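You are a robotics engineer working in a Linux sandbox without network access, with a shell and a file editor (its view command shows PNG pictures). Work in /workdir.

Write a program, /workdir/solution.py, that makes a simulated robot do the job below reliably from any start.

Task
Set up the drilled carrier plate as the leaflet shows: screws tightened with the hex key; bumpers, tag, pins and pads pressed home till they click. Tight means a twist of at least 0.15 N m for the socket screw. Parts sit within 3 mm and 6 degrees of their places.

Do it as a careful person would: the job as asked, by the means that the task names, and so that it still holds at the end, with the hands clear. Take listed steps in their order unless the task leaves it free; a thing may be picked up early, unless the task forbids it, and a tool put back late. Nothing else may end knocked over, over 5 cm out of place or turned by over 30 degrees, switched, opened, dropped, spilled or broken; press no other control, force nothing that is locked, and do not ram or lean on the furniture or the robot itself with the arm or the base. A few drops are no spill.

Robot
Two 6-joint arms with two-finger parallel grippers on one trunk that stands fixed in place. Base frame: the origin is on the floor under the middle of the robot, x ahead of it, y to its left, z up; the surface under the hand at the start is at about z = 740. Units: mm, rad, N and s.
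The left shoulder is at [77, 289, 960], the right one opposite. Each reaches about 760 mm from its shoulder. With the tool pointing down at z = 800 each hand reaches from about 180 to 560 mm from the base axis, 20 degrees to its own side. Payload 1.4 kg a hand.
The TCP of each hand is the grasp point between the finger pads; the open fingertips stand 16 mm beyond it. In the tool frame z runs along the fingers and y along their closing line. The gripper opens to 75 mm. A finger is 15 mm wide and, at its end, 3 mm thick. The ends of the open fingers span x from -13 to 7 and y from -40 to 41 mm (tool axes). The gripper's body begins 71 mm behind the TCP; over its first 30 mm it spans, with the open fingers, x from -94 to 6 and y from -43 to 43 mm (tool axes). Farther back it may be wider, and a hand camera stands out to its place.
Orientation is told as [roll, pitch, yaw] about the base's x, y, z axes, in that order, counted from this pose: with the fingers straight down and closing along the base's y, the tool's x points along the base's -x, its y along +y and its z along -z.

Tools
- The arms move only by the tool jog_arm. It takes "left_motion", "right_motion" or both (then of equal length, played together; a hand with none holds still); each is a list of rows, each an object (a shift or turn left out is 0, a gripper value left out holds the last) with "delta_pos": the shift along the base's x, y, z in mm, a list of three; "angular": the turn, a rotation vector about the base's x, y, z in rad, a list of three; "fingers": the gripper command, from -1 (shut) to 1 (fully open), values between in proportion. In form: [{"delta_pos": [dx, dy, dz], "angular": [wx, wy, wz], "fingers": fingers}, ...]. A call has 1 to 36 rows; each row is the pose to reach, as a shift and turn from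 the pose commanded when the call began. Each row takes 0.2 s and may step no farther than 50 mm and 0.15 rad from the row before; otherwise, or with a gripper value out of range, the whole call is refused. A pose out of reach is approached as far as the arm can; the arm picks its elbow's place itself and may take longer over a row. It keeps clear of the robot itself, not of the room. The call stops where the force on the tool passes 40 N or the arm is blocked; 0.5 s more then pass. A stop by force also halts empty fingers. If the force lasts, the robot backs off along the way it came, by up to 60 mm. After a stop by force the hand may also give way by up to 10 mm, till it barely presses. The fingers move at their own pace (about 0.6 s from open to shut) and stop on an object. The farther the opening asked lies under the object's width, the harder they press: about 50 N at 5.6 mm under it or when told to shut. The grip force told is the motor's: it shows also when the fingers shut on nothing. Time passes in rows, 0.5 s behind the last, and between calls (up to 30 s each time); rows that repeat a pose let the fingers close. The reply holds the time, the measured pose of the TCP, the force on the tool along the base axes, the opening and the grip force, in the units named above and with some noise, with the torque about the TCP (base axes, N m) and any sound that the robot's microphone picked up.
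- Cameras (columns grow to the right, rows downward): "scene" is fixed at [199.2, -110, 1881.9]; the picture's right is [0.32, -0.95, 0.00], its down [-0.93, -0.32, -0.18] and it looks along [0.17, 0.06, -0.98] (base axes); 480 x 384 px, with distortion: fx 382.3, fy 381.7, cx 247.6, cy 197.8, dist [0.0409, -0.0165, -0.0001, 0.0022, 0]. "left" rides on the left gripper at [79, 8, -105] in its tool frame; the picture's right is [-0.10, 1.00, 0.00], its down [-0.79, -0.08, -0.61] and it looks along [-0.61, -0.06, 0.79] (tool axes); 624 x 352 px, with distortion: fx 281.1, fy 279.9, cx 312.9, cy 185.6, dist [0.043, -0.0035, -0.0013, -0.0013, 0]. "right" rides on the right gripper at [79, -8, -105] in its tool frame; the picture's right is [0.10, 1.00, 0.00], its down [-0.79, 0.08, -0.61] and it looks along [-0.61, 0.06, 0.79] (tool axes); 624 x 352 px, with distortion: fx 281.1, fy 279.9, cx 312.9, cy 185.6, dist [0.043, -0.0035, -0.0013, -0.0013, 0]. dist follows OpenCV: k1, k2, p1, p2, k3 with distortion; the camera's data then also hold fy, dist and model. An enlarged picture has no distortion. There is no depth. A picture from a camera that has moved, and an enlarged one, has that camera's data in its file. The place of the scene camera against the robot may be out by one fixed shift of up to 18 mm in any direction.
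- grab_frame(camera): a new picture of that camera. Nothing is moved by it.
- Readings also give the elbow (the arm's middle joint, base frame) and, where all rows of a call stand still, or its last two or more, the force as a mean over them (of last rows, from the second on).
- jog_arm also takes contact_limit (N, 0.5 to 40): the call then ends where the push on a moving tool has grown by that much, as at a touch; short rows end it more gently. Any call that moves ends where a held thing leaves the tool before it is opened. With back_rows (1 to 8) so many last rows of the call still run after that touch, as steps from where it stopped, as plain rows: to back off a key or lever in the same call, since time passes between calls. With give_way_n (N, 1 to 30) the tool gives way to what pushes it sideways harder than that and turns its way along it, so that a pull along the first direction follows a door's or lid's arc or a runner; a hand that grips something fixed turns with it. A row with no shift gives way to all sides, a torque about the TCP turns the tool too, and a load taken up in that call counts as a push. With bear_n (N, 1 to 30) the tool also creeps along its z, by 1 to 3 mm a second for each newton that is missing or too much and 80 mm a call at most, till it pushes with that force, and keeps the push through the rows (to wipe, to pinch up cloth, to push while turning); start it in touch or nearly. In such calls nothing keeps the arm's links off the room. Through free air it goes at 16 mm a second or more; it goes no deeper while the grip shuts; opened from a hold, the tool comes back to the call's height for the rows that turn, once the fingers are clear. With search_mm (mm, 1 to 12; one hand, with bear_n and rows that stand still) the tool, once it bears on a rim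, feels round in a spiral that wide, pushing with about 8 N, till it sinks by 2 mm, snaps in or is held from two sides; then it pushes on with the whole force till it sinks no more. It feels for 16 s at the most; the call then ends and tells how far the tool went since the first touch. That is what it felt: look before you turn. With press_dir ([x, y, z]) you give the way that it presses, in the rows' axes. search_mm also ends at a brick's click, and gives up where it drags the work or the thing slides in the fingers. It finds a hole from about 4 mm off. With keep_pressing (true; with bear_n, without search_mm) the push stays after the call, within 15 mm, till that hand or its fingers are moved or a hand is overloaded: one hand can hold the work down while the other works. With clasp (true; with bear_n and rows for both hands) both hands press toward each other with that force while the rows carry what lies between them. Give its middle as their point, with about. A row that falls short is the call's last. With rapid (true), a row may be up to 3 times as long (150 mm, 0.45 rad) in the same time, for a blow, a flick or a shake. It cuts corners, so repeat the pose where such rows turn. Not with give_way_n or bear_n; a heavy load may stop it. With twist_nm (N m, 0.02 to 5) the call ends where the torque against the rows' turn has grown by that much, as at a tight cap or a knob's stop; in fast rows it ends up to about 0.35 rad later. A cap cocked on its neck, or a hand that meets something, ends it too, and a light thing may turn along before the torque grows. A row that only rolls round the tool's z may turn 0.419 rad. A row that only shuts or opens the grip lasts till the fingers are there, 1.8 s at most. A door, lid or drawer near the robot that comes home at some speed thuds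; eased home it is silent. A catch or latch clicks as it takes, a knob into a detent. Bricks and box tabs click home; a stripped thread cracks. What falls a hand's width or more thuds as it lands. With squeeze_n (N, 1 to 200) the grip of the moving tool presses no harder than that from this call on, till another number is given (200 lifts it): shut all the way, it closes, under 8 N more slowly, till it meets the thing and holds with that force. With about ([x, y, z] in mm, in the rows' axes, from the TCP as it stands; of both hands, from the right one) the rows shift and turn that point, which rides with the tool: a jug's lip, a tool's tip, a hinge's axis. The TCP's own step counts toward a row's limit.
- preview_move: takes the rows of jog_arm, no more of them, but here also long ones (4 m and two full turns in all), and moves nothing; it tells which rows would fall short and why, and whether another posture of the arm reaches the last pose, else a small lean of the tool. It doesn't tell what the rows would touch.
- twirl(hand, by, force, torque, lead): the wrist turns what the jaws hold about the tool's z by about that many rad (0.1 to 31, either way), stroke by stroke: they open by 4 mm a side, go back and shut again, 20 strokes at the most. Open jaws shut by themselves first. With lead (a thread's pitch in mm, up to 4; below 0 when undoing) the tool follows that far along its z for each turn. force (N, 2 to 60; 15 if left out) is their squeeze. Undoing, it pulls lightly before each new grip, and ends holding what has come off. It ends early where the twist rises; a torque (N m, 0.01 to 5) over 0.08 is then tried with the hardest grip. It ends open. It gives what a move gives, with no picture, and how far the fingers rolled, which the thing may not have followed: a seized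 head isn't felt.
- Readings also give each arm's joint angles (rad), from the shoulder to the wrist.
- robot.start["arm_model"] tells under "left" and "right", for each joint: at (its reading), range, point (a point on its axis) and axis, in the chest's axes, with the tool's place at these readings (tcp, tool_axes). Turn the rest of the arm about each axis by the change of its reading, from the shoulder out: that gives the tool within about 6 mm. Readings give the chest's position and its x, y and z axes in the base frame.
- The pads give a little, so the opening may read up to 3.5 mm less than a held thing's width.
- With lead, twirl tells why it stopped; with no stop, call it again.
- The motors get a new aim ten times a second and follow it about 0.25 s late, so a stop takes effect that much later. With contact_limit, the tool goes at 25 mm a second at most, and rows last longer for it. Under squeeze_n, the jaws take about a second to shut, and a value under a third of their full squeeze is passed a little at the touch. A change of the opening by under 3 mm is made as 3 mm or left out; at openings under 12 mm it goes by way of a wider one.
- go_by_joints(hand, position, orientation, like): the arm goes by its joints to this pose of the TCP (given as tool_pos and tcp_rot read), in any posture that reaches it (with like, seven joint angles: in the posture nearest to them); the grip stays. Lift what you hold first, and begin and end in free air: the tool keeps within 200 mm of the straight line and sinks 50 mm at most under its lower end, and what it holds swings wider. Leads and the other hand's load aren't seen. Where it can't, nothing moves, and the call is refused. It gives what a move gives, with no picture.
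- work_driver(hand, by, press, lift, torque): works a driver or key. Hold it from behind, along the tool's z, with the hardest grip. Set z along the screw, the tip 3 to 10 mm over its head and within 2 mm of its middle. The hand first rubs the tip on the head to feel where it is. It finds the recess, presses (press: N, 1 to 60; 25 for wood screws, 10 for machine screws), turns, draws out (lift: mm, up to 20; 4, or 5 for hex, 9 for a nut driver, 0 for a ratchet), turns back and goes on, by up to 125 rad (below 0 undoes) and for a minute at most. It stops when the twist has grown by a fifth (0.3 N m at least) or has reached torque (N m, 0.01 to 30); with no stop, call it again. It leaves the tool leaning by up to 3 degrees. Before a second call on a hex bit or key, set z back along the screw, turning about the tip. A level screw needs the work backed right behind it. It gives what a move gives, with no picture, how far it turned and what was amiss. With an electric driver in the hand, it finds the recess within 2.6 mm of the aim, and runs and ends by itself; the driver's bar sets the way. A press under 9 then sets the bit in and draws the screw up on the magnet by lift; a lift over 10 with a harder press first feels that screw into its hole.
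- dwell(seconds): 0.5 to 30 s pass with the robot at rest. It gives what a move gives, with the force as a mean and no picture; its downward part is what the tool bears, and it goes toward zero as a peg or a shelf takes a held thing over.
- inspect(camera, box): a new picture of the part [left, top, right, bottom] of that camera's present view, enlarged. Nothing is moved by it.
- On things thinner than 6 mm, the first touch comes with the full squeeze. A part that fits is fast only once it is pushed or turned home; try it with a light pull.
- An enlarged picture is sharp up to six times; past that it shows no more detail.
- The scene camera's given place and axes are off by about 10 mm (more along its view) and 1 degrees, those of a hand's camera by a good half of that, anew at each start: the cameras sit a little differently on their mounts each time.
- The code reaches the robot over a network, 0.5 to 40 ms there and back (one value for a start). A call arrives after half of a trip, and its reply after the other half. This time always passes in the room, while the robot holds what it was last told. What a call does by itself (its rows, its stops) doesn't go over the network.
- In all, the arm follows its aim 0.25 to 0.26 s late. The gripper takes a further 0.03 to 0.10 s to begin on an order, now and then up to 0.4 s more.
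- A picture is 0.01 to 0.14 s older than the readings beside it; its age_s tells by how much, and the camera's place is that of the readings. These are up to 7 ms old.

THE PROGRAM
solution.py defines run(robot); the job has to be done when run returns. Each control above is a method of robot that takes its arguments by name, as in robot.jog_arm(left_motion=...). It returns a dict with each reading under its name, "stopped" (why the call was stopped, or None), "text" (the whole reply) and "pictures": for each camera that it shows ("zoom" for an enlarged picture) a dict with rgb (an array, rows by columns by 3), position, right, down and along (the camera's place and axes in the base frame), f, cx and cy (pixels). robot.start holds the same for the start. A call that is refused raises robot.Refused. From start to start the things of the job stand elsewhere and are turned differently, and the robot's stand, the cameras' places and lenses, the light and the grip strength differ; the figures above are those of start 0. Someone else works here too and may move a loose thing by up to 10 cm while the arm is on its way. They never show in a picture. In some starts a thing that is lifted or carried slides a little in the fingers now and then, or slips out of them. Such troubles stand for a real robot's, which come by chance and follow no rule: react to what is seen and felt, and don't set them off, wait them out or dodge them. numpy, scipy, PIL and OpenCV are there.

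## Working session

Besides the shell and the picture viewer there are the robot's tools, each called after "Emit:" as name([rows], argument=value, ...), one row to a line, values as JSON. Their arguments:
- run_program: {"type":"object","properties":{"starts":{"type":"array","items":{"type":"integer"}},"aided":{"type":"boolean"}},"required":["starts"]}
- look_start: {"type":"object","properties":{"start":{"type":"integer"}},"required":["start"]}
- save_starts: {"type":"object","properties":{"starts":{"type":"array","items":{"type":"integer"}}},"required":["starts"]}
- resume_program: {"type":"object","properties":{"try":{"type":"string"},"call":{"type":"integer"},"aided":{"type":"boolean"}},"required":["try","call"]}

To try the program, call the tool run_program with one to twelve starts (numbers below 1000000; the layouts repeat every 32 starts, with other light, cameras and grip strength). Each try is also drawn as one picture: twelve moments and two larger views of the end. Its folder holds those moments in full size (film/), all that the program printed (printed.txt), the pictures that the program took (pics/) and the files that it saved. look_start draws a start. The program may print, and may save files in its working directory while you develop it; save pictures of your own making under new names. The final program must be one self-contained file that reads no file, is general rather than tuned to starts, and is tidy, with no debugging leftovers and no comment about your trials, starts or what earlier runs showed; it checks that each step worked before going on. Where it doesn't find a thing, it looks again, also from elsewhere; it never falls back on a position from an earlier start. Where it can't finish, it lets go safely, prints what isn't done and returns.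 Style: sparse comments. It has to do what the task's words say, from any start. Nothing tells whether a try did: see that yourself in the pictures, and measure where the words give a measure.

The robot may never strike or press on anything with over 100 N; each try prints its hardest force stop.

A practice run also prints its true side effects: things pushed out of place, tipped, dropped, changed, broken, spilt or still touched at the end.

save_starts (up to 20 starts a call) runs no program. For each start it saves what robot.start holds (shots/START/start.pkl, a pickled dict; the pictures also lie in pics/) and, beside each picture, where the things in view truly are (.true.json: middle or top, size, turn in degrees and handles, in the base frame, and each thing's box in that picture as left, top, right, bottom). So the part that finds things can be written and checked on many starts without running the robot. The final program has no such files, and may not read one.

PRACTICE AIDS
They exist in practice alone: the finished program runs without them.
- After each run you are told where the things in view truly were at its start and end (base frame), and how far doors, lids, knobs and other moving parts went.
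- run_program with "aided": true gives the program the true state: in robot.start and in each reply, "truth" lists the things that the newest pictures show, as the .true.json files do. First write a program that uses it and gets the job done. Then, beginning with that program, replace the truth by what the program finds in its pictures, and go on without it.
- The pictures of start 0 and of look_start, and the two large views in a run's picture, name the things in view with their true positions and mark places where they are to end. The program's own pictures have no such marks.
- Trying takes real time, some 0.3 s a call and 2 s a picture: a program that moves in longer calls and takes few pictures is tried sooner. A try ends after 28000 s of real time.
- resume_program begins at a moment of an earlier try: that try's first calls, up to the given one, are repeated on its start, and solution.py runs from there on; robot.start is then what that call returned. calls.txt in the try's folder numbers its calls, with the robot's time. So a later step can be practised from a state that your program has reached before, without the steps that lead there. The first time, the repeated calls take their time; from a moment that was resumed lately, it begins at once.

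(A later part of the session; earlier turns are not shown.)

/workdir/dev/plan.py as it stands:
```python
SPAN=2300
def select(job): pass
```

```bash
cd /workdir; cat src/g_plan.py
```

```text
# ---------------------------------------------------------------- room for the hands

class Room:
    """Height maps of all that stands about, widened by growing margins."""
    CELL, CORNER, SIZE = 2.0, np.array([-100.0, -900]), (620, 900)
    WIDENING = (1, 2, 3, 5, 7, 10, 14)

    def __init__(self, world, *without):
        top = np.full(self.SIZE, 1000, np.float32)
        low, high = world.bench.kind.corners.min(0), world.bench.kind.corners.max(0)
        self.fill(top, box(low[0] - 400, high[0], low[1] - 300, high[1] + 55, 0, 150), world.bench.pose, 600)
        self.fill(top, box(low[0] - 400, high[0], low[1] - 45, high[1] + 55, -1, 0), world.bench.pose, 600)
        self.fill(top, box(-100, 170, -450, 450, 0, 870), np.eye(4))
        for base in BASES.values():
            self.fill(top, prism(circle(*base[:2], 70, 8), 0, 1050), np.eye(4))
        for shape, pose in [(PLATE, world.plate)] + [(thing.shape, thing.pose) for thing in world.things if thing not in without]:
            for hull in shape.hulls:
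                self.fill(top, hull, pose)
        maps = []
        for step in range(1, self.WIDENING[-1] + 1):
            top = cv2.dilate(top, cv2.getStructuringElement(cv2.MORPH_CROSS if step % 2 == 0 else cv2.MORPH_RECT, (3, 3)))
            maps += [top] * (step in self.WIDENING)
        self.maps = np.array(maps).ravel()

    def fill(self, top, hull, pose, carve=0):
        P = apply(pose, hull)
        first, last = (np.clip(np.int32((corner[:2] - self.CORNER) // self.CELL + extra), 0, self.SIZE)
                       for corner, extra in ((P.min(0), 0), (P.max(0), 1)))
        x, y = (self.CORNER[i] + self.CELL * (np.arange(first[i], last[i], dtype=np.float32) + 0.5) for i in (0, 1))
        above, below = np.float32(P[:, 2].max()), np.float32(0)
        for a, b, c, d in np.float32(planes(P)):
            z = -d - a * x[:, None] - b * y
            z = z / c if abs(c) > 0.02 else 1e4 * (z - c * np.float32(P[:, 2].mean()) + 0.3)
            above, below = (np.minimum(above, z), below) if c >= -0.02 else (above, np.maximum(below, z))
        patch = top[first[0]:last[0], first[1]:last[1]]
        patch[...] = np.where(above > np.maximum(below, P[:, 2].min()), above if carve else np.maximum(above, patch), patch)

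    def lack(self, tools, cloud, ease=0):
        """How far each tool pose would have to rise for the cloud to be clear; ease asks for more room."""
        points, grade = cloud
        level = np.minimum(np.array([0, 1, 3])[grade] + (0, 1, 2, 4)[ease], len(self.WIDENING) - 1)
        air = np.array([(1.2, 2.5, 6), (1.2, 3.5, 10), (1.2, 5, 15), (18, 20, 24)], np.float32)[ease, grade]
        P = np.float32(tools[:, :3, :3]) @ points.T + np.float32(tools[:, :3, 3:])
        i, j = (np.int32((P[:, k] - self.CORNER[k]) / self.CELL).clip(0, self.SIZE[k] - 1) for k in (0, 1))
        return (self.maps.take((level * self.SIZE[0] + i) * self.SIZE[1] + j) + air - P[:, 2]).max(1, initial=-99)


def make_hand_points():
    hand = make_hand(0)
    fine, coarse = hand.surface(7), hand.surface(20)
    backs = np.linspace([(6, 3, 16), (0, 3, 16), (-6.5, 3, 16)], [(7, 8, -14), (-12, 8, -14), (-32, 8, -14)], 7).reshape(-1, 3)
    return np.float32(np.vstack([fine[(fine[:, 2] > -25) | (fine[:, 0] > 20)], coarse[(coarse[:, 2] <= -25) & (coarse[:, 0] <= 20)],
                                 backs, backs * (1, -1, 1)]))


HAND_POINTS = make_hand_points()


def hand_cloud(arm, width, loaded=False, stroke=0):
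    """Points on the hand and on what it holds, each with a grade of how much room it needs."""
    points = HAND_POINTS[(HAND_POINTS[:, 1] != 0) | (HAND_POINTS[:, 2] < -72)]
    inner = HAND_POINTS[(HAND_POINTS[:, 1] == 0) & (HAND_POINTS[:, 2] >= -72)]
    moving = np.sign(points[:, 1]) * ((points[:, 2] > -61) | (abs(points[:, 1]) == 31))
    points = np.vstack([points + np.outer(moving, EY) * width / 2,
                        *(inner + side * EY * w / 2 for side in (1, -1) for w in {width, width - stroke})])
    grade = np.int32(points[:, 2] < -5) + ((points[:, 2] < -45) & (points[:, 0] < 60))
    points = points * arm.mirror
    if loaded and arm.held:
        points = np.vstack([points, apply(arm.grip, arm.held.kind.cloud)])
    return np.float32(points), np.r_[grade, np.zeros(len(points) - len(grade), int)]


def reach_cost(arm, tools):
    """Infinite where a pose, or the way up from it, is out of reach; else the more, the nearer the joints' limits."""
    slack = arm.slack(tools)
    return np.where((slack > 0.13) & (arm.slack(shift(0, 0, 30) @ tools) > 0.05), 4 * np.maximum(0.42 - slack, 0), np.inf)


def pose_costs(arm, room, tools, widths, spare):
    """The cost of each tool pose (grasp by turn) with the fingers open by so much more than the grasp's width."""
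    costs = reach_cost(arm, tools)
    for width in np.unique(widths):
        cloud = hand_cloud(arm, min(width + spare, 75), stroke=spare)
        left = np.isfinite(costs) & (widths == width)[:, None]
        for ease, penalty in enumerate((np.inf, 1.2, 0.4)):
            tight = room.lack(tools[left], cloud, ease) > 0
            costs[left] += np.where(tight, penalty, 0)
            left[left] = ~tight
    return costs


# ---------------------------------------------------------------- grasps and routes

FINGER_FACE = planes(np.array([(6, 16), (-6.5, 16), (7, -71), (-92, -71), (-88, -48), (-32, -14)]))
# For each kind, where it can be held: the width there, the zone along its axis, and heights within the zone.
ZONES = {SCREW: ((13, 25, 33, (28.5, 30.5, 33)), (7.8, 0, 25, (4, 9, 15))),
         TAG: ((28, 10, 22, (13, 16, 20.5, 22.8)), (8, 0, 10, (0, 2))),
         BUMPER: ((28, 0, 18, (5, 7.5, 10, 13, 15.5)),),
         PAD: ((24, 0, 14, (4, 7.3, 9, 10.6, 12.5)),),
         THIN_PIN: ((20, 14.5, 54, (22, 34, 46)), (12, 55, 80, (66,))),
         THICK_PIN: ((24, 14.5, 54, (22, 34, 46)), (16, 55, 80, (66,))),
         SHORT_POST: ((20, 14.5, 44, (20, 29, 39)), (11.8, 1, 14.5, (5,))),
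         TALL_POST: ((20, 14.5, 64, (23, 40, 56)),),
         GUIDE: ((50, 0, 18, (5, 7.5, 10, 12.5, 15)), (42, 0, 18, (7.3, 8.8, 10.2))),
         KEY: ((72, KEY_LENGTH - 22, KEY_LENGTH, (KEY_LENGTH - 11,)), (16, KEY_LENGTH - 22, KEY_LENGTH, (KEY_LENGTH - 11,)))}


def off_finger(P):
    return (P[:, ::2] @ FINGER_FACE[:, :2].T + FINGER_FACE[:, 2]).max(1)


class Leg:
    """A stretch of a thing's route, in one hand. The grasp is the tool's pose in the thing's frame."""

    def __init__(self, arm, grasp, width, cost, take=None, before=None, leave=None, aloft=False):
        self.arm, self.grasp, self.width, self.cost = arm, grasp, width, cost
        self.take, self.before, self.leave, self.aloft, self.rough = take, before, leave, aloft, False

    def chain(self):
        return (self.before.chain() if self.before else []) + [self]


@functools.lru_cache
def grasps(kind):
    found, points = [], kind.shape.surface(2.5)
    for zone, (width, z0, z1, heights) in enumerate(ZONES[kind]):
        across = zone and not kind.round
        ahead = 8 * EX * (kind is GUIDE and not across)
        axis = np.outer(np.arange(z0 + 0.25, z1, 0.5), EZ) + ahead
        for height, lean, depth in itertools.product(heights, np.radians([*range(-180, 180, 15), 38, 50, 55]), (10, 13, 15.5) if kind is SCREW else (10,)):
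            R = rz(across * np.pi / 2) @ ry(-lean) @ DOWN
            grasp = frame(R, height * EZ + ahead - depth * R[:, 2])
            touch = 0.5 * np.sum(off_finger(apply(inv(grasp), axis)) < -0.3)
            body = apply(inv(grasp), points)
            if touch < 5 or body[:, 2].min() < -55 or (off_finger(body[abs(body[:, 1]) > width / 2 + 0.3]) < 1.8).any():
                continue
            if kind is GUIDE and across and height - 6 * np.cos(lean) - 6 * abs(np.sin(lean)) > 2.4:
                continue
            end_on = kind.round and kind.height > 50 and abs(unit(apply(grasp, (79, 0, -105)))[2]) > 0.975
            found.append(Leg(None, grasp, width, 3 * end_on + 0.12 * max(0, 14 - touch) * kind.round + 0.015 * abs(height - kind.shape.middle[2]) +
                             0.1 * (depth - 10) + (1.5 if across and kind is GUIDE else 0.3 * zone)))
    return found


def spins(count):
    return np.array([frame(rz(a)) for a in np.arange(count) * 2 * np.pi / count])


def stack(legs):
    return np.array([leg.grasp for leg in legs]), np.array([leg.width for leg in legs]), np.array([leg.cost for leg in legs])


def stances(arm, room, kind, pose, legs, spare, exact=False):
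    """For each leg, the cheapest tool pose at a thing in this pose, and its cost; exact keeps the grasp unturned."""
    grasp, widths, _ = stack(legs)
    if kind.round and abs(pose[2, 2]) < 0.97:
        grasp = np.array([frame(rz(heading(pose[2]) + np.pi / 2 - heading(M[:3, 1]))) @ M for M in grasp])
    tools = pose @ spins(24) @ grasp[:, None] if kind.round else pose @ grasp[:, None]
    if not kind.round and not exact:
        turned = np.diag([-1, -1, 1, 1]) @ grasp
        turned[:, 0, 3] += 16 * (kind is GUIDE) * (widths == 50)
        tools = np.concatenate([tools, pose @ turned[:, None]], 1)
    costs = pose_costs(arm, room, tools, widths, spare)
    costs += 1.6 * (1 + tools[..., 2, 2]) + 4 * np.maximum(-tools[..., 2, 0] - 0.55, 0) + 0.25 * (1 + tools[..., 0, 0])
    if abs(pose[2, 2]) < 0.9:
        costs += 6 * abs(tools[..., 2, 1])
    best = costs.argmin(1)
    return tools[np.arange(len(legs)), best], costs.min(1)


def pickups(arms, room, kind, pose, before=None, leave=None, cost=0):
    found = []
    for arm in arms:
        for option, tool, extra in zip(grasps(kind), *stances(arm, room, kind, pose, grasps(kind), 9)):
            if np.isfinite(extra):
                grasp = option.grasp if kind.round else inv(pose) @ tool
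                found.append(Leg(arm, grasp, option.width, cost + option.cost + extra, tool, before, leave))
    return found


def rough_pickup(world, arms, thing):
    """The best of many askew grasps, good enough to carry the thing to a handier spot."""
    kind, rng, count, options = thing.kind, np.random.default_rng(0), 30000, []
    bare, room, skin = Room(world, thing), Room(world), apply(thing.pose, kind.shape.surface(3))
    lying = kind.round and abs(thing.pose[2, 2]) < 0.97
    yaw, side, lean, depth, along = rng.uniform((-np.pi, -0.3, -0.8, 7, -1), (np.pi, 0.3, 1.05, 13.5, 1), (count, 5)).T
    along = along * {THIN_PIN: 10, THICK_PIN: 10, TAG: 4}.get(kind, 0.4 * kind.height) + {SCREW: 21, TAG: 16.5, THIN_PIN: 38, THICK_PIN: 38}.get(kind, kind.height / 2)
    tools, spots = np.tile(np.eye(4), (count, 1, 1)), apply(thing.pose, np.outer(along, EZ))
    tools[:, :3, :3] = Rotation.from_euler('ZXY', np.c_[yaw, side, -lean]).as_matrix() @ DOWN
    tools[:, :3, 3] = spots - depth[:, None] * tools[:, :3, 2]
    closing = tools[:, :3, 1] @ thing.pose[:3, :3]
    faces = np.stack([closing * (1, 1, 0), closing * (0, 0, kind.height < 60)] if kind.round else [closing * e for e in np.eye(3)], 1)
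    faces = faces[np.arange(count), norm(faces, axis=2).argmax(1)]
    skews = np.arccos(np.minimum(norm(faces, axis=1), 1))
    for arm in arms:
        costs = reach_cost(arm, tools) + 3 * skews + 3 * abs(side) + abs(lean) + 0.15 * depth
        chosen = np.flatnonzero(np.isfinite(costs) & (skews < (0.8 if lying or not kind.round else 0.2)) & (tools[:, 2, 3] > TABLE))
        chosen = chosen[bare.lack(tools[chosen], (sparse_cloud(arm, 20), np.zeros(len(sparse_cloud(arm, 20)), int))) <= 0]
        for i in chosen[np.argsort(costs[chosen])][:400]:
            P = apply(inv(tools[i]), skin)
            across = np.r_[P[off_finger(P) < 0, 1], 0]
            width, tools[i] = np.ptp(across), tools[i] @ shift(0, (across.max() + across.min()) / 2, 0)
            if 6 < width < 66 and P[:, 2].min() > -55 and max(room.lack(tools[i:i + 1], hand_cloud(arm, min(width + 12, 75)))[0],
                                                              bare.lack(tools[i:i + 1], hand_cloud(arm, width + 9, stroke=12))[0]) <= 0:
                squared = shift(spots[i]) @ frame(swing(thing.pose[:3, :3] @ faces[i], tools[i, :3, 1])) @ shift(-spots[i]) @ thing.pose
                options.append(Leg(arm, inv(squared) @ tools[i], width, costs[i], tools[i]))
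                options[-1].rough = True
                break
    return min(options, key=lambda leg: leg.cost, default=None)


def plan_drag(world, arms, thing):
    """How the shut fingertips, behind a flat thing or on it, can slide it to where it can be gripped: the arm, its pose, and the shift."""
    kind, room, rng, count, options = thing.kind, Room(world, thing), np.random.default_rng(0), 5000, []
    corners = apply(thing.pose, kind.corners)
    outline = np.float32(np.c_[corners[:, :2], np.full(len(corners), corners[:, 2].min() + 4)])
    top, floor = np.r_[thing.middle()[:2], corners[:, 2].max()], world.floor(thing.middle()[None])
    for bearing in np.arange(16) * np.pi / 8:
        for length in (40, 65, 95, 130, 170):
            move = rz(bearing) @ EX * length
            way = np.array([shift(s * move) for s in np.linspace(0.15, 1.1, 12)])
            if (room.lack(way, (outline, np.zeros(len(outline), int))).max() > 0 or world.floor(top + move[None]) != floor
                    or world.inside(top + move) < 40):
                break
            if min(norm((top + move - arm.base)[:2]) for arm in arms) < 690:
                costs = [min([np.inf] + [leg.cost for leg in pickups(arms, room, kind, shift(s * move) @ thing.pose)]) for s in (0.75, 1)]
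                options += [(1.5 * max(costs) + length / 40, move)] * bool(np.isfinite(max(costs)))
    full, found = Room(world), []
    for (cost, move), arm in itertools.product(sorted(options, key=lambda option: option[0]), arms):
        if cost + 0.5 > min([np.inf] + [option[0] for option in found]):
            break
        rear = ((top - corners) @ unit(move)).max()
        turn, lean, roll, beyond = rng.uniform((-0.75, 0.2, -2, -8), (0.75, 1.1, 2, 28), (count, 4)).T
        R = Rotation.from_euler('ZYZ', np.c_[heading(top - arm.base) + turn, -lean, roll]).as_matrix() @ DOWN
        tips, hook = box(-6.5, 6, -3, 3, 16, 16) @ R.transpose(0, 2, 1), beyond > 0
        spots = top - np.outer(np.where(hook, rear + beyond, 0.5 * rear), unit(move)) - np.outer(hook, 8 * EZ)
        tools = np.tile(np.eye(4), (count, 1, 1))
        tools[:, :3, :3], tools[:, :3, 3] = R, spots - np.c_[tips.mean(1)[:, :2], tips[..., 2].min(1)]
        costs = cost + 2 * lean + np.where(hook, 0.05 * beyond, 8) + np.maximum(reach_cost(arm, tools), reach_cost(arm, shift(move) @ tools))
        for place, s in [(full, 0)] + [(room, s) for s in np.linspace(0, 1.15, 8)]:
            good = np.isfinite(costs) & (hook | (place is room))
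            costs[good] += np.where(place.lack(shift(s * move - 3 * EZ * (place is room)) @ tools[good], hand_cloud(arm, 0)) > 0, np.inf, 0)
        best = costs.argmin()
        found += [(costs[best], arm, tools[best], move + 7 * hook[best] * unit(move))] * bool(np.isfinite(costs[best]))
    return min(found, key=lambda option: option[0])[1:] if found else None


def setdowns(room, kind, pose, legs, overshoot=0):
    """The legs that can put the thing in this pose, each as (cost, leg, tool pose)."""
    found = []
    for arm in dict.fromkeys(leg.arm for leg in legs):
        own = [leg for leg in legs if leg.arm is arm]
        tools, costs = stances(arm, room, kind, shift(0, 0, -overshoot) @ pose, own, 7, True)
        found += [(leg.cost + extra, leg, tool) for leg, tool, extra in zip(own, shift(0, 0, overshoot) @ tools, costs)]
    return sorted((option for option in found if np.isfinite(option[0])), key=lambda option: option[0])


def resting_poses(world, room, kind, tilts):
    """Poses in which the thing can rest, at these tilts, on free spots between the arms."""
    spots, radius = np.mgrid[240:560:10, -260:261:10, 0:1].reshape(3, -1).T * 1.0, kind.shape.radius
    floors = world.floor(spots[:, None] + np.c_[circle(0, 0, radius + 6, 8), np.zeros(8)])
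    spots[:, 2] = floors[:, 0]
    rings = np.vstack([prism(circle(0, 0, r, 12), 2, 2)[::2] for r in (0.4 * radius, radius)])
    free = room.lack(np.array([shift(spot) for spot in spots]), (np.float32(rings), np.full(24, 2)), 1) < 10
    spots, poses = spots[free & (np.ptp(floors, axis=1) == 0) & (world.inside(spots) > radius + 15)], []
    for _ in range(5):
        if len(spots):
            spot = spots[np.argmin(norm(spots[:, :2] - (370, 0), axis=1) + 4 * spots[:, 2] * (kind.stub > 0))]
            spots = spots[norm(spots - spot, axis=1) > 60]
            for tilt in tilts:
                lift = -((kind.corners - kind.shape.middle) @ ry(tilt)[2]).min()
                poses += [shift(spot + lift * EZ) @ spin @ frame(ry(tilt)) @ shift(-kind.shape.middle)
                          for spin in spins(1 if kind.round and np.sin(tilt) < 0.01 else 8)]
    return poses


def relays(world, arms, room, kind, legs):
    """The legs that follow from setting the thing down on a free spot."""
    return [further for pose in resting_poses(world, room, kind, [0]) for cost, leg, tool in setdowns(room, kind, pose, legs)[:1]
            for further in pickups(arms, room, kind, pose, leg, tool, cost + 2)]


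def meetings(kind):
    """Poses between the arms in which a thing can change hands, by direction of its axis and turn about it."""
    k = np.arange(40) + 0.5
    axes = [frame(rz(2.4 * i) @ ry(np.arccos(1 - i / 20))) for i in k]
    return np.array([shift(x, 0, z) @ R @ spins(8) @ shift(-kind.shape.middle * EZ) for x, z in ((340, 1000), (430, 960)) for R in axes])


def meeting_costs(arm, room, poses, legs):
    tools = poses @ stack(legs)[0][:, None, None]
    slack = np.minimum(arm.slack(tools), arm.slack(tools @ shift(0, 0, -45)) + 0.1)
    wrist = (tools @ (-44, 0, -166, 1))[..., :3]
    good = (slack > 0.25) & (wrist[..., 1] * np.sign(arm.base[1]) > 45) & (wrist[..., 2] > 930) & (wrist[..., 0] > 200)
    good &= (tools @ (90, 0, -120, 1))[..., 2] > 890
    looks_up = 0.79 * tools[..., 2, 2] - 0.61 * tools[..., 2, 0]
    return np.float32(np.where(good, 2 * np.maximum(0.6 - slack, 0) + 0.8 * (1 + looks_up), np.inf))


def handovers(arms, room, kind, legs, options):
    """The legs that follow from passing the thing to the other hand, which takes it by one of the options."""
    poses, found = meetings(kind), []
    for giver, taker in (arms, arms[::-1]):
        given = sorted((leg for leg in legs if leg.arm is giver), key=lambda leg: leg.cost)[:40]
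        if not given or not options[taker]:
            continue
        give, take = meeting_costs(giver, room, poses, given), meeting_costs(taker, room, poses, options[taker])
        turns = np.arange(0, 8, 1 if kind.round else 4)
        for option, costs in zip(options[taker], take):
            total = give[:, None] + np.stack([np.roll(costs, -turn, 1) for turn in turns])
            cheapest = total.min((2, 3)) + stack(given)[2][:, None]
            best = None
            for g, t in zip(*np.unravel_index(np.argsort(cheapest, axis=None), cheapest.shape)):
                if cheapest[g, t] >= (best[0] if best else np.inf):
                    break
                apart = hands_apart(given[g], taker, option, turns[t])
                cost = cheapest[g, t] + 0.3 * max(0, 9 - apart)
                if apart > 3 and (not best or cost < best[0]):
                    best = cost, g, t
            if best:
                cost, g, t = best
                pose = poses[np.unravel_index(total[g, t].argmin(), costs.shape)]
                grasp = spins(8)[turns[t]] @ option.grasp
                found.append(Leg(taker, grasp, option.width, cost + option.cost + 3, pose @ grasp, given[g], pose @ given[g].grasp, True))
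    return found


def hands_apart(first, taker, second, turn):
    """The clearance between two hands on one thing, each part way open."""
    relative = inv(first.grasp) @ frame(rz(turn * np.pi / 4)) @ second.grasp
    if norm(relative[:3, 3]) < 9:
        return 0
    least = np.inf
    for a, b, M, arm in ((first, second, relative, taker), (second, first, inv(relative), first.arm)):
        for spare in (0, 9):
            least = min(least, make_hand(a.width + 9 - spare).distance(apply(M, sparse_cloud(arm, b.width + spare)) * arm.mirror * (1, -1, 1)).min())
            if least < 3:
                return least
    return least


@functools.lru_cache(50)
def sparse_cloud(arm, width):
    points = hand_cloud(arm, width)[0]
    return points[np.unique(points // np.where(points[:, 2:] > -5, 1, np.where(points[:, 2:] > -45, 9, 30)), axis=0, return_index=True)[1]]


def plan_route(world, arms, thing, seats):
    """The cheapest way to bring the thing into one of the seats: its legs, the seat, and the last tool pose."""
    kind, room = thing.kind, Room(world, thing)
    held = [Leg(arm, inv(arm.grip), arm.span, 0) for arm in arms if arm.held is thing]
    legs, ends = held or pickups(arms, room, kind, thing.pose), []
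    for depth in range(3):
        for seat in seats:
            ends += [(cost + 3.5 * angle(tool[:3, 2], -EZ) ** 3, leg.chain(), seat, tool)
                     for cost, leg, tool in setdowns(room, kind, seat.pose, legs, -1.5 if legs is held else 2.5)]
        best = min(ends, key=lambda end: end[0], default=None)
        if depth == 2 or best and (depth or best[0] < 3.8):
            return best
        further = relays(world, arms, room, kind, legs) if legs and kind in (GUIDE, BUMPER, PAD) and depth < 2 else []
        if not further and depth < 2:
            options = {}
            for arm in arms:
                own = [Leg(arm, option.grasp, option.width, option.cost) for option in grasps(kind)]
                options[arm] = [leg for seat in seats for _, leg, _ in setdowns(room, kind, seat.pose, own, 2.5)[:14]]
                options[arm] += [leg for leg in own if depth == 0 and round(12 * angle(leg.grasp[:3, 2], EZ) / np.pi) % 3 == 0]
            further = handovers(arms, room, kind, legs, options)
        legs = further


class Seat:
    """Where a part belongs: its pose there, how far above that it first meets its counterpart, and the seat it rests on."""

    def __init__(self, world, name, kind, x, y, z, entry, yaw=0.0, under=None):
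        self.world, self.name, self.kind, self.entry, self.under = world, name, kind, entry, under
        self.local, self.thing = frame(rz(yaw), (x, y, z)), None
        self.clicked = self.done = self.tight = False
        self.started = max(entry - 8, 0.5 * entry + 0.5)
        self.landmarks = Shape().add_shape(under.landmarks, np.eye(4)).add_shape(under.kind.shape, under.local) if under else PLATE

    def below(self):
        return [self.under.thing, *self.under.below()] if self.under else []

    @property
    def root(self):
        return self.world.plate

    @property
    def pose(self):
        return self.root @ self.local


class KeyStand(Seat):
    """The key's place in its block."""

    def __init__(self, world, key):
        local = inv(world.all(BLOCK)[0].pose) @ key.pose
        super().__init__(world, 'the key block', KEY, 0, 0, BLOCK.height - KEY.stub, KEY.stub, heading(local[:3, 0]))
        self.landmarks = BLOCK.shape

    @property
    def root(self):
        return self.world.all(BLOCK)[0].pose


def make_steps(world):
    """The leaflet's steps, each a list of seats."""
    def hole(name, kind, depth):
        return Seat(world, name, kind, *HOLES[name][:2], -depth, depth)

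    guides = [Seat(world, name, GUIDE, 0, side * 124, 0, 11, side * np.pi / 2) for name, side in (('left', 1), ('right', -1))]
    posts = [hole(name, kind, 14.5) for name, kind in (('D', SHORT_POST), ('E', SHORT_POST), ('A', TALL_POST), ('C', TALL_POST))]
    return [guides,
            [Seat(world, guide.name, SCREW, *HOLES[guide.name][:2], -0.5, 17.5, under=guide) for guide in guides],
            [hole('tag', TAG, 10)] + [Seat(world, f'corner {i + 1}', BUMPER, x, y, 0, 13) for i, (x, y) in enumerate(STUDS)],
            [hole('thin', THIN_PIN, 14.5), hole('thick', THICK_PIN, 14.5)],
            posts,
            [Seat(world, post.name, PAD, *post.local[:2, 3], post.kind.height - 22.5, 8, under=post) for post in posts]]
```

```bash
cd /workdir; cat src/j_fit.py; cat dev/ev.sh; cat dev/drive.py
```

```text
# ---------------------------------------------------------------- fitting the parts

CLICKING = (BUMPER, TAG, THIN_PIN, THICK_PIN, PAD)


class Astray(Trouble):
    """The plate or the key block is not where it was thought to be."""


class Balked(Trouble):
    """A part does not go in as it is held."""


class Fitter(Handler):
    def align(self, arm, seat, views, doubt, hidden=()):
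        """Correct the arm's pose by what the views show around this seat."""
        spot, others = apply(seat.pose, (0, 0, seat.entry)), self.world.blockers(arm.held, *seat.below())
        found = fit(seat.landmarks, seat.root, [(view, view.pose) for view in views], [doubt] * 3 + [0.004 * doubt] * 3, shift(spot),
                    lambda view: [b for b in others(view) if b[1] is not seat.root] + [(shape, view.tool @ M, 0.8) for shape, M in hidden])
        note('plate', found.score, found.count, untwist(shift(-spot) @ found.pose @ inv(seat.root) @ shift(spot)) * (1, 1, 1, 57, 57, 57))
        if found.score > 0.35:
            arm.local = seat.root @ inv(found.pose) @ arm.local
            for view in views:
                arm.place(view)
        return found.score > 0.35

    def sight(self, arm, seat, doubt):
        """Measure the held part, and the things around its seat, from where the hand is."""
        thing, spot = arm.held, apply(seat.pose, (0, 0, seat.entry))
        if arm.has_lost():
            raise Trouble(f'the {thing.kind.name} slipped out')
        foot = apply(arm.pose() @ arm.grip, thing.kind.cloud[thing.kind.cloud[:, 2] < 42])
        views = [arm.look(), arm.look(np.vstack([widened(foot, 6), spot + box(-16, 16, -16, 16, -6, 0)]))]
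        self.fit_held(arm, views if thing.kind.height > 42 else views[1:], 0.5 * doubt, self.world.blockers(thing)(views[0])[1:])
        if thing.kind is KEY:
            self.find_tip(arm, views[1], min(doubt, 2))
        good = self.align(arm, seat, views, doubt, [(thing.shape, arm.grip)])
        note('view', views[0], 'wide', 'plate', self.world.plate)
        return good

    def offset(self, arm, seat):
        return apply(inv(seat.pose) @ arm.pose(), arm.grip[:3, 3])

    def push(self, arm, seat, tool, force):
        """Press the held part down with this force; returns its height over the seat."""
        try:
            arm.bear(self.aim(arm, seat.pose, tool, max(self.offset(arm, seat)[2], 0)), -force * EZ, arm.grip[:3, 3])
        except Stopped as stop:
            if 'blocked' not in str(stop):
                raise
        note('push', force, self.offset(arm, seat), np.degrees((inv(seat.pose) @ arm.pose() @ arm.grip)[:2, 2]), 'F', np.array(self.link.reply[arm.name + '_wrist_force']), arm.width())
        return self.offset(arm, seat)[2]

    def get_bearings(self, arm, seat):
        if not (self.sight(arm, seat, 2.0) or self.sight(arm, seat, 5.0)):
            raise Astray(f'{seat.name} is not seen')

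    def touch_down(self, arm, seat, tool, nudge):
        """Lower the held part, by sight, onto the mouth of its seat."""
        arm.line(shift(nudge) @ self.aim(arm, seat.pose, tool, seat.entry + 3.5), step=8)
        self.sight(arm, seat, 1.0)
        note('hover', self.offset(arm, seat), nudge)
        hover = shift(nudge) @ self.aim(arm, seat.pose, tool, seat.entry + 3.5)
        arm.settle(hover, 0.8, arm.grip[:3, 3], 3)
        note('settled', self.offset(arm, seat))
        arm.line(shift(0, 0, -6) @ hover, step=3, learn=0)
        note('touch', self.offset(arm, seat))

    def sinks(self, arm, seat, tool):
        """Push the part into the mouth; it gets a firm push only once it is seen to be on its way."""
        for force in (2, 4, 7, 11, 16):
            if force == 11:
                self.sight(arm, seat, 1.0)
                x, y, z = self.offset(arm, seat)
                note('seen', x, y, z)
                if z > seat.entry - (0.4 if np.hypot(x, y) < 0.6 else 1.5):
                    return False
            if self.push(arm, seat, tool, force) < seat.started or 'snap' in self.link.heard:
                return norm(self.offset(arm, seat)[:2]) < 7
        return False

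    def enter(self, arm, seat, tool):
        """Bring the held part over its seat and get it well started there, feeling round the place if need be."""
        room, nudges, again = Room(self.world, arm.held), [(0, 0)], False
        self.travel(arm, self.aim(arm, seat.pose, tool, seat.entry + 14))
        self.get_bearings(arm, seat)
        self.link.heard, ray = '', frame(rz(heading(-tool[:3, 0])))
        for attempt in range(8):
            deepest, nudge = self.aim(arm, seat.pose, tool, seat.entry - 4), apply(ray, (*nudges[0], 0))
            if arm.slack(deepest) < 0.03 or room.lack(deepest[None], hand_cloud(arm, arm.span))[0] > 1:
                raise Trouble(f'the {seat.kind.name} has turned in the fingers')
            self.touch_down(arm, seat, tool, nudge)
            if self.sinks(arm, seat, tool):
                return
            miss = seat.pose[:3, :3] @ self.offset(arm, seat) - nudge
            if not attempt:
                ahead = 2 * np.sign(seat.entry - miss[2])
                nudges += [(ahead, 0), (-ahead, 0), (0, 1.8), (0, -1.8), (2 * ahead, 0), (-2 * ahead, 0), (0, 0)]
            again = norm(miss[:2]) > 1.3 and not again
            nudges = nudges if again else nudges[1:]
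            self.push(arm, seat, tool, 0)
            arm.line(self.aim(arm, seat.pose, tool, seat.entry + 9), step=8)
        raise Balked(f'the {seat.kind.name} does not go in at {seat.name}')

    def press(self, arm, seat, tool):
        """Push the started part home, till it clicks if it is of that sort, and leave it there."""
        seat.thing, height = arm.held, 99
        with contextlib.suppress(Stopped):
            for force in (8, 12, 16, 20, 24, 30) if seat.kind in CLICKING else (3, 6, 12):
                if 'snap' in self.link.heard or height < (-7 if seat.kind in CLICKING else 1):
                    break
                height = self.push(arm, seat, tool, force)
        height = self.offset(arm, seat)[2]
        note('pressed', force, self.link.heard, self.offset(arm, seat))
        seat.clicked |= 'snap' in self.link.heard
        seat.thing.pose, seat.thing.home = seat.pose @ shift(0, 0, height * (height > 1.5 and not seat.clicked)), True
        with contextlib.suppress(Stopped):
            self.push(arm, seat, tool, 0)
        self.let_go(arm)
        self.rise(arm)

    def seen_height(self, arm, seat):
        """Look how far the part stands above its seat."""
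        thing = seat.thing
        views = [arm.look(), arm.look(around(thing, thing.pose, 12))]
        self.align(arm, seat, views, 1.0)
        found = max((fit(thing.shape, pose, [(views[1], views[1].pose)], [0.4, 0.4, 2.5, 0.02, 0.02, 1e-3], shift(thing.middle()),
                         self.world.blockers(thing), colour=thing.kind.colour)
                     for pose in (seat.pose, seat.pose @ shift(0, 0, 0.7 * seat.entry))), key=lambda found: found.score)
        fill, height = colour_fill(self.world, views[1], thing.kind, found.pose), apply(inv(seat.pose), found.pose[:3, 3])[2]
        note('view', views[1], 'seated', thing.kind.name, found.pose)
        note('seated', found.score, found.count, fill, untwist(inv(seat.pose) @ found.pose) * (1, 1, 1, 57, 57, 57))
        if (found.score < 0.3 or fill < -0.1) and not seat.clicked:
            seat.thing = None
            raise Gone(thing)
        return height if found.score >= 0.3 else 0

    def confirm(self, seat, arm=None):
        """Check that the part is home; if it is not, take it by a better hold and press again."""
        thing = seat.thing
        for attempt in range(4):
            if arm:
                height = self.seen_height(arm, seat)
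                thing.pose = seat.pose @ shift(0, 0, height * (height > 1))
                if height < 2 if seat.clicked else height < 1.2 and (seat.kind not in CLICKING or attempt > 2):
                    thing.pose, seat.done = seat.pose, True
                    return
            legs = pickups(self.arms, Room(self.world, thing), thing.kind, shift(0, 0, -2.5) @ seat.pose)
            if not legs or attempt == 3:
                break
            leg = min(legs, key=lambda leg: leg.cost + 8 * angle(leg.take[:3, 2], -EZ) ** 2 - 0.3 * attempt * leg.take[2, 3])
            arm, leg.take = leg.arm, thing.pose @ inv(seat.pose) @ shift(0, 0, 2.5) @ leg.take
            note('again', arm.name, np.degrees(angle(leg.take[:3, 2], -EZ)))
            self.take_hold(thing, leg)
            self.link.heard = ''
            self.press(arm, seat, leg.take)
        raise Trouble(f'the {seat.kind.name} at {seat.name} is not home')
#!/bin/bash
# usage: ev.sh RUN_start [width] : events
grep -n "^=====\|^trouble\|^search\|^drag\|^again\|^gaps" /workdir/runs/$1*/log.txt | sed 's/np.float64//g; s/array//g; s/  */ /g; s/\[ /[/g; s/ \]/]/g; s/(\(0\.[0-9][0-9]\)[0-9]*)/\1/g; s/, False//g; s/, True/^/g; s/\.[0-9][0-9],/,/g' | tr -d "'" | cut -c1-${2:-170}
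exec(open('/workdir/dev/plan.py').read())
def hook(tag,job,*a):
    if tag in('seat','screws','survey'): checkpoint(job,tag)
    if tag=='survey':
        print('survey',f"t {job.link.reply['t']:.0f}",check_world(job.world,startno()%32));select(job)
HOOKS.append(hook)
def run(robot):
    job,spy=restore(robot);LIMIT[0]=robot.start['t']+SPAN
    try:
        if job is None: job=Job(spy);job.run()
        else: job.survey=lambda:None;steps=job.steps;lib.make_steps=lambda w:steps;job.run()
    except Abort: print('ABORT')
    finally:
        print(f"t {spy.t:.0f} calls {spy.n} cpu {time.process_time():.0f}")
```

```bash
cd /workdir/dev; for s in 106 111 97; do echo "#### $s"; ./ev.sh 028_start$s 150; done
```

```text
#### 106
92:===== right end guide [(right, 50, 0)] lean 0.0 0.72 t 157.7
150:===== left end guide [(right, 50, 0), (left, 50, 0)] lean 0.0 2.73 t 190.8
237:===== right screw [(left, 7.8, 7), (right^, 13, 51)] lean 15.0 6.27 t 250.7
320:===== rough screw [(left, 33, 2)] lean 0 101.33 t 307.9
367:search [492.99 -92.15 750.] [] [(pad, ([516, 41.3 , 746.72]), 0.89), (pad, ([441, -159, 746.73]), 0.88), (pad, ([441, -100, 746.75]), 0.89), (bump
368:===== left screw [(right, 7.8, 8), (left^, 13, 65)] lean 0.0 6.87 t 356.7
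408:trouble stopped in row 6 (right hand): the held thing left the tool; the commanded pose is now the measured one
419:search [460.99 -73.67 750.] [screw] [(pad, ([516, 41.3 , 746.72]), 0.89), (pad, ([441, -159, 746.73]), 0.88), (pad, ([441, -100, 746.75]), 0.89), 
463:trouble no screw can be brought to its place
465:trouble no screw can be brought to its place
467:trouble no screw can be brought to its place
469:trouble no screw can be brought to its place
615:gaps [6.5 5.86 5.14 4.5 3.8 3.06 2.35 1.64 1.08 0.37 0.09]
621:trouble a straight move leaves the reach of the arm
720:===== the key block hex key [] lean 11.69 0.07 t 733.5
760:===== tag tag [(left, 28, 0)] lean 0.0 0.98 t 757.6
830:===== corner 4 bumper [(right, 28, 0)] lean 0.0 0.08 t 790.2
924:===== corner 2 bumper [(right, 28, 15)] lean 15.0 0.73 t 840.0
1152:===== corner 1 bumper [(right, 28, 0), (left, 28, 0)] lean 0.0 2.1 t 957.5
1157:trouble the bumper is not where it was
1167:search [289.7 -420.76 750.] [] [(pad, ([223, -283, 746.74]), 0.74), (bumper, ([311, -472.2 , 749.02]), 0.76)]
1168:===== corner 1 bumper [(right, 28, 0), (left, 28, 0)] lean 0.0 2.1 t 977.0
1253:===== corner 3 bumper [(left, 28, 30)] lean 30.0 1.42 t 1035.9
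1270:===== corner 3 bumper [] lean 30.91 0.87 t 1046.3
1313:===== thin thin pin [(left, 20, 0)] lean 0.0 0.07 t 1066.6
1374:===== thick thick pin [(left, 24, 0), (right^, 16, 51)] lean 15.0 7.28 t 1096.3
1458:===== D gold post [(left, 20, 15)] lean 15.0 0.34 t 1145.9
1518:===== E gold post [(left, 20, 30)] lean 60.0 7.99 t 1181.7
1799:trouble the gold post does not go in at E
1810:===== E gold post [(left, 20, 0)] lean 0.0 0.87 t 1340.9
1870:===== A black post [(left, 20, 0)] lean 0.0 0.05 t 1375.6
1998:===== C black post [(left, 20, 15)] lean 15.0 0.24 t 1438.8
2053:===== C pad [(right, 24, 15)] lean 15.0 0.91 t 1464.1
2115:===== E pad [(right, 24, 0)] lean 0.0 0.85 t 1503.6
2174:===== D pad [(left, 24, 30)] lean 30.0 1.81 t 1537.1
2232:===== A pad [(left, 24, 15)] lean 15.0 0.79 t 1577.6
#### 111
88:===== left end guide [(right, 50, 15), (left, 50, 15)] lean 15.0 3.54 t 151.9
195:===== right end guide [(right, 42, 30), (right, 50, 15)] lean 15.0 5.22 t 219.2
277:===== right screw [(left, 7.8, 10), (right^, 13, 42)] lean 15.0 6.99 t 275.0
360:===== left screw [(left, 7.8, 22), (right^, 13, 42)] lean 50.0 12.54 t 338.5
384:trouble the screw is not where it was
394:search [347.9 338.82 750.] [] [(black post, ([367, 253, 775.96]), 0.66), (thin pin, ([442, 390, 791.41]), 0.62), (screw, ([356, 334.4 , 745.81]), 
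395:trouble no screw can be brought to its place
398:trouble no screw can be brought to its place
400:trouble no screw can be brought to its place
402:trouble no screw can be brought to its place
559:gaps [6.5 6. 5.45 4.96 4.43 3.85 3.3 2.69 2.1 1.44 0.86 0.28]
662:===== the key block hex key [] lean 38.49 1.77 t 633.6
855:trouble the hex key does not find the hole in its block
864:===== the key block hex key [] lean 38.24 1.73 t 756.1
1058:trouble the hex key does not find the hole in its block
1067:===== the key block hex key [] lean 38.68 1.8 t 884.8
1269:trouble the hex key does not find the hole in its block
1278:===== the key block hex key [] lean 38.47 1.77 t 1012.3
1479:trouble the hex key does not find the hole in its block
1488:===== the key block hex key [] lean 38.33 1.74 t 1136.9
1682:trouble the hex key does not find the hole in its block
1700:===== tag tag [(left, 28, 38)] lean 38.0 4.62 t 1276.7
1801:===== corner 4 bumper [(right, 28, 0)] lean 0.0 0.08 t 1331.5
1823:===== corner 4 bumper [] lean 0.65 0.0 t 1350.7
1862:===== corner 3 bumper [(left, 28, 0)] lean 0.0 0.44 t 1369.7
1926:===== corner 2 bumper [(right, 28, 30)] lean 30.0 1.36 t 1414.5
2015:===== corner 1 bumper [(right, 28, 30), (left, 28, 0)] lean 0.0 4.09 t 1468.3
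2061:===== corner 1 bumper [] lean 0.16 0.66 t 1509.7
2354:trouble the bumper does not go in at corner 1
2369:===== corner 1 bumper [(left, 28, 0)] lean 0.0 0.33 t 1676.0
2387:===== corner 1 bumper [] lean 2.92 0.19 t 1685.4
2649:trouble the bumper does not go in at corner 1
2660:===== corner 1 bumper [(left, 28, 0)] lean 0.0 0.33 t 1817.6
2943:trouble the bumper does not go in at corner 1
2954:===== corner 1 bumper [(left, 28, 0)] lean 0.0 0.33 t 1964.7
3239:trouble the bumper does not go in at corner 1
3250:===== corner 1 bumper [(left, 28, 0)] lean 0.0 0.33 t 2113.3
3268:===== corner 1 bumper [] lean 3.8 0.2 t 2122.7
3520:trouble the bumper does not go in at corner 1
3532:===== thin thin pin [(left, 20, 0)] lean 0.0 0.2 t 2253.5
3599:===== rough thick pin [(left, 24, 3)] lean 0 100.32 t 2291.5
#### 97
96:===== right end guide [(right, 50, 15)] lean 15.0 2.74 t 161.8
154:===== left end guide [(right, 42, 50), (left, 50, 15)] lean 15.0 9.1 t 197.2
236:===== left screw [(left, 13, 52)] lean 30.0 4.24 t 261.9
293:===== right screw [(right, 13, 38)] lean 45.0 6.19 t 301.8
493:gaps [6.5 5.92 5.16 4.53 3.89 3.31 2.58 1.91 1.37 0.73 0.17]
631:gaps [6.5 5.91 5.33 4.61 4.01 3.35 2.66 2.09 1.37 0.74 0.22]
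1125:===== the key block hex key [(left, 72, 38)] lean 37.86 2.91 t 983.7
1130:trouble the hex key is not where it was
1141:search [492.25 -20.23 778.] [gold post] []
1184:===== the key block hex key [(left, 72, 11)] lean 74.86 11.87 t 1107.1
1222:trouble the key block is not seen
1231:===== the key block hex key [] lean 74.95 11.27 t 1150.1
1250:trouble the key block is not seen
1259:===== the key block hex key [] lean 74.94 11.26 t 1179.1
1278:trouble the key block is not seen
1287:===== the key block hex key [] lean 75.01 11.29 t 1206.7
1306:trouble the key block is not seen
1324:===== tag tag [(left, 28, 45)] lean 45.0 5.42 t 1253.8
1329:trouble the tag is not where it was
1339:search [467.91 426.68 750.] [gold post] [(thick pin, ([428, 364, 751.98]), 0.77), (tag, ([446, 488.3 , 754.03]), 0.99)]
1382:===== tag tag [(left, 8, 0), (right^, 28, 51)] lean 15.0 7.88 t 1372.0
1510:===== corner 4 bumper [(right, 28, 0)] lean 0.0 0.08 t 1448.1
1567:===== corner 2 bumper [(right, 28, 15)] lean 15.0 1.02 t 1479.7
1702:again right 15.0
1738:===== corner 3 bumper [(right, 28, 30)] lean 30.0 1.37 t 1563.1
1812:===== corner 1 bumper [(right, 28, 45)] lean 45.0 4.64 t 1606.1
1928:===== rough thin pin [(left, 20, 0)] lean 0 100.13 t 1651.8
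1965:search [360.17 0.01 750.] [hex key, thin pin, gold post] [(pad, ([365, -144, 746.69]), 0.95)]
2011:trouble no thin pin can be brought to its place
2013:trouble no thin pin can be brought to its place
2015:trouble no thin pin can be brought to its place
2017:trouble no thin pin can be brought to its place
2019:trouble no thin pin can be brought to its place
2022:===== thick thick pin [(left, 24, 15), (right^, 16, 58)] lean 15.0 4.95 t 1836.4
2239:===== D gold post [(left, 20, 38)] lean 38.0 2.96 t 1952.6
2349:trouble no gold post can be brought to its place
2394:trouble no gold post can be brought to its place
```

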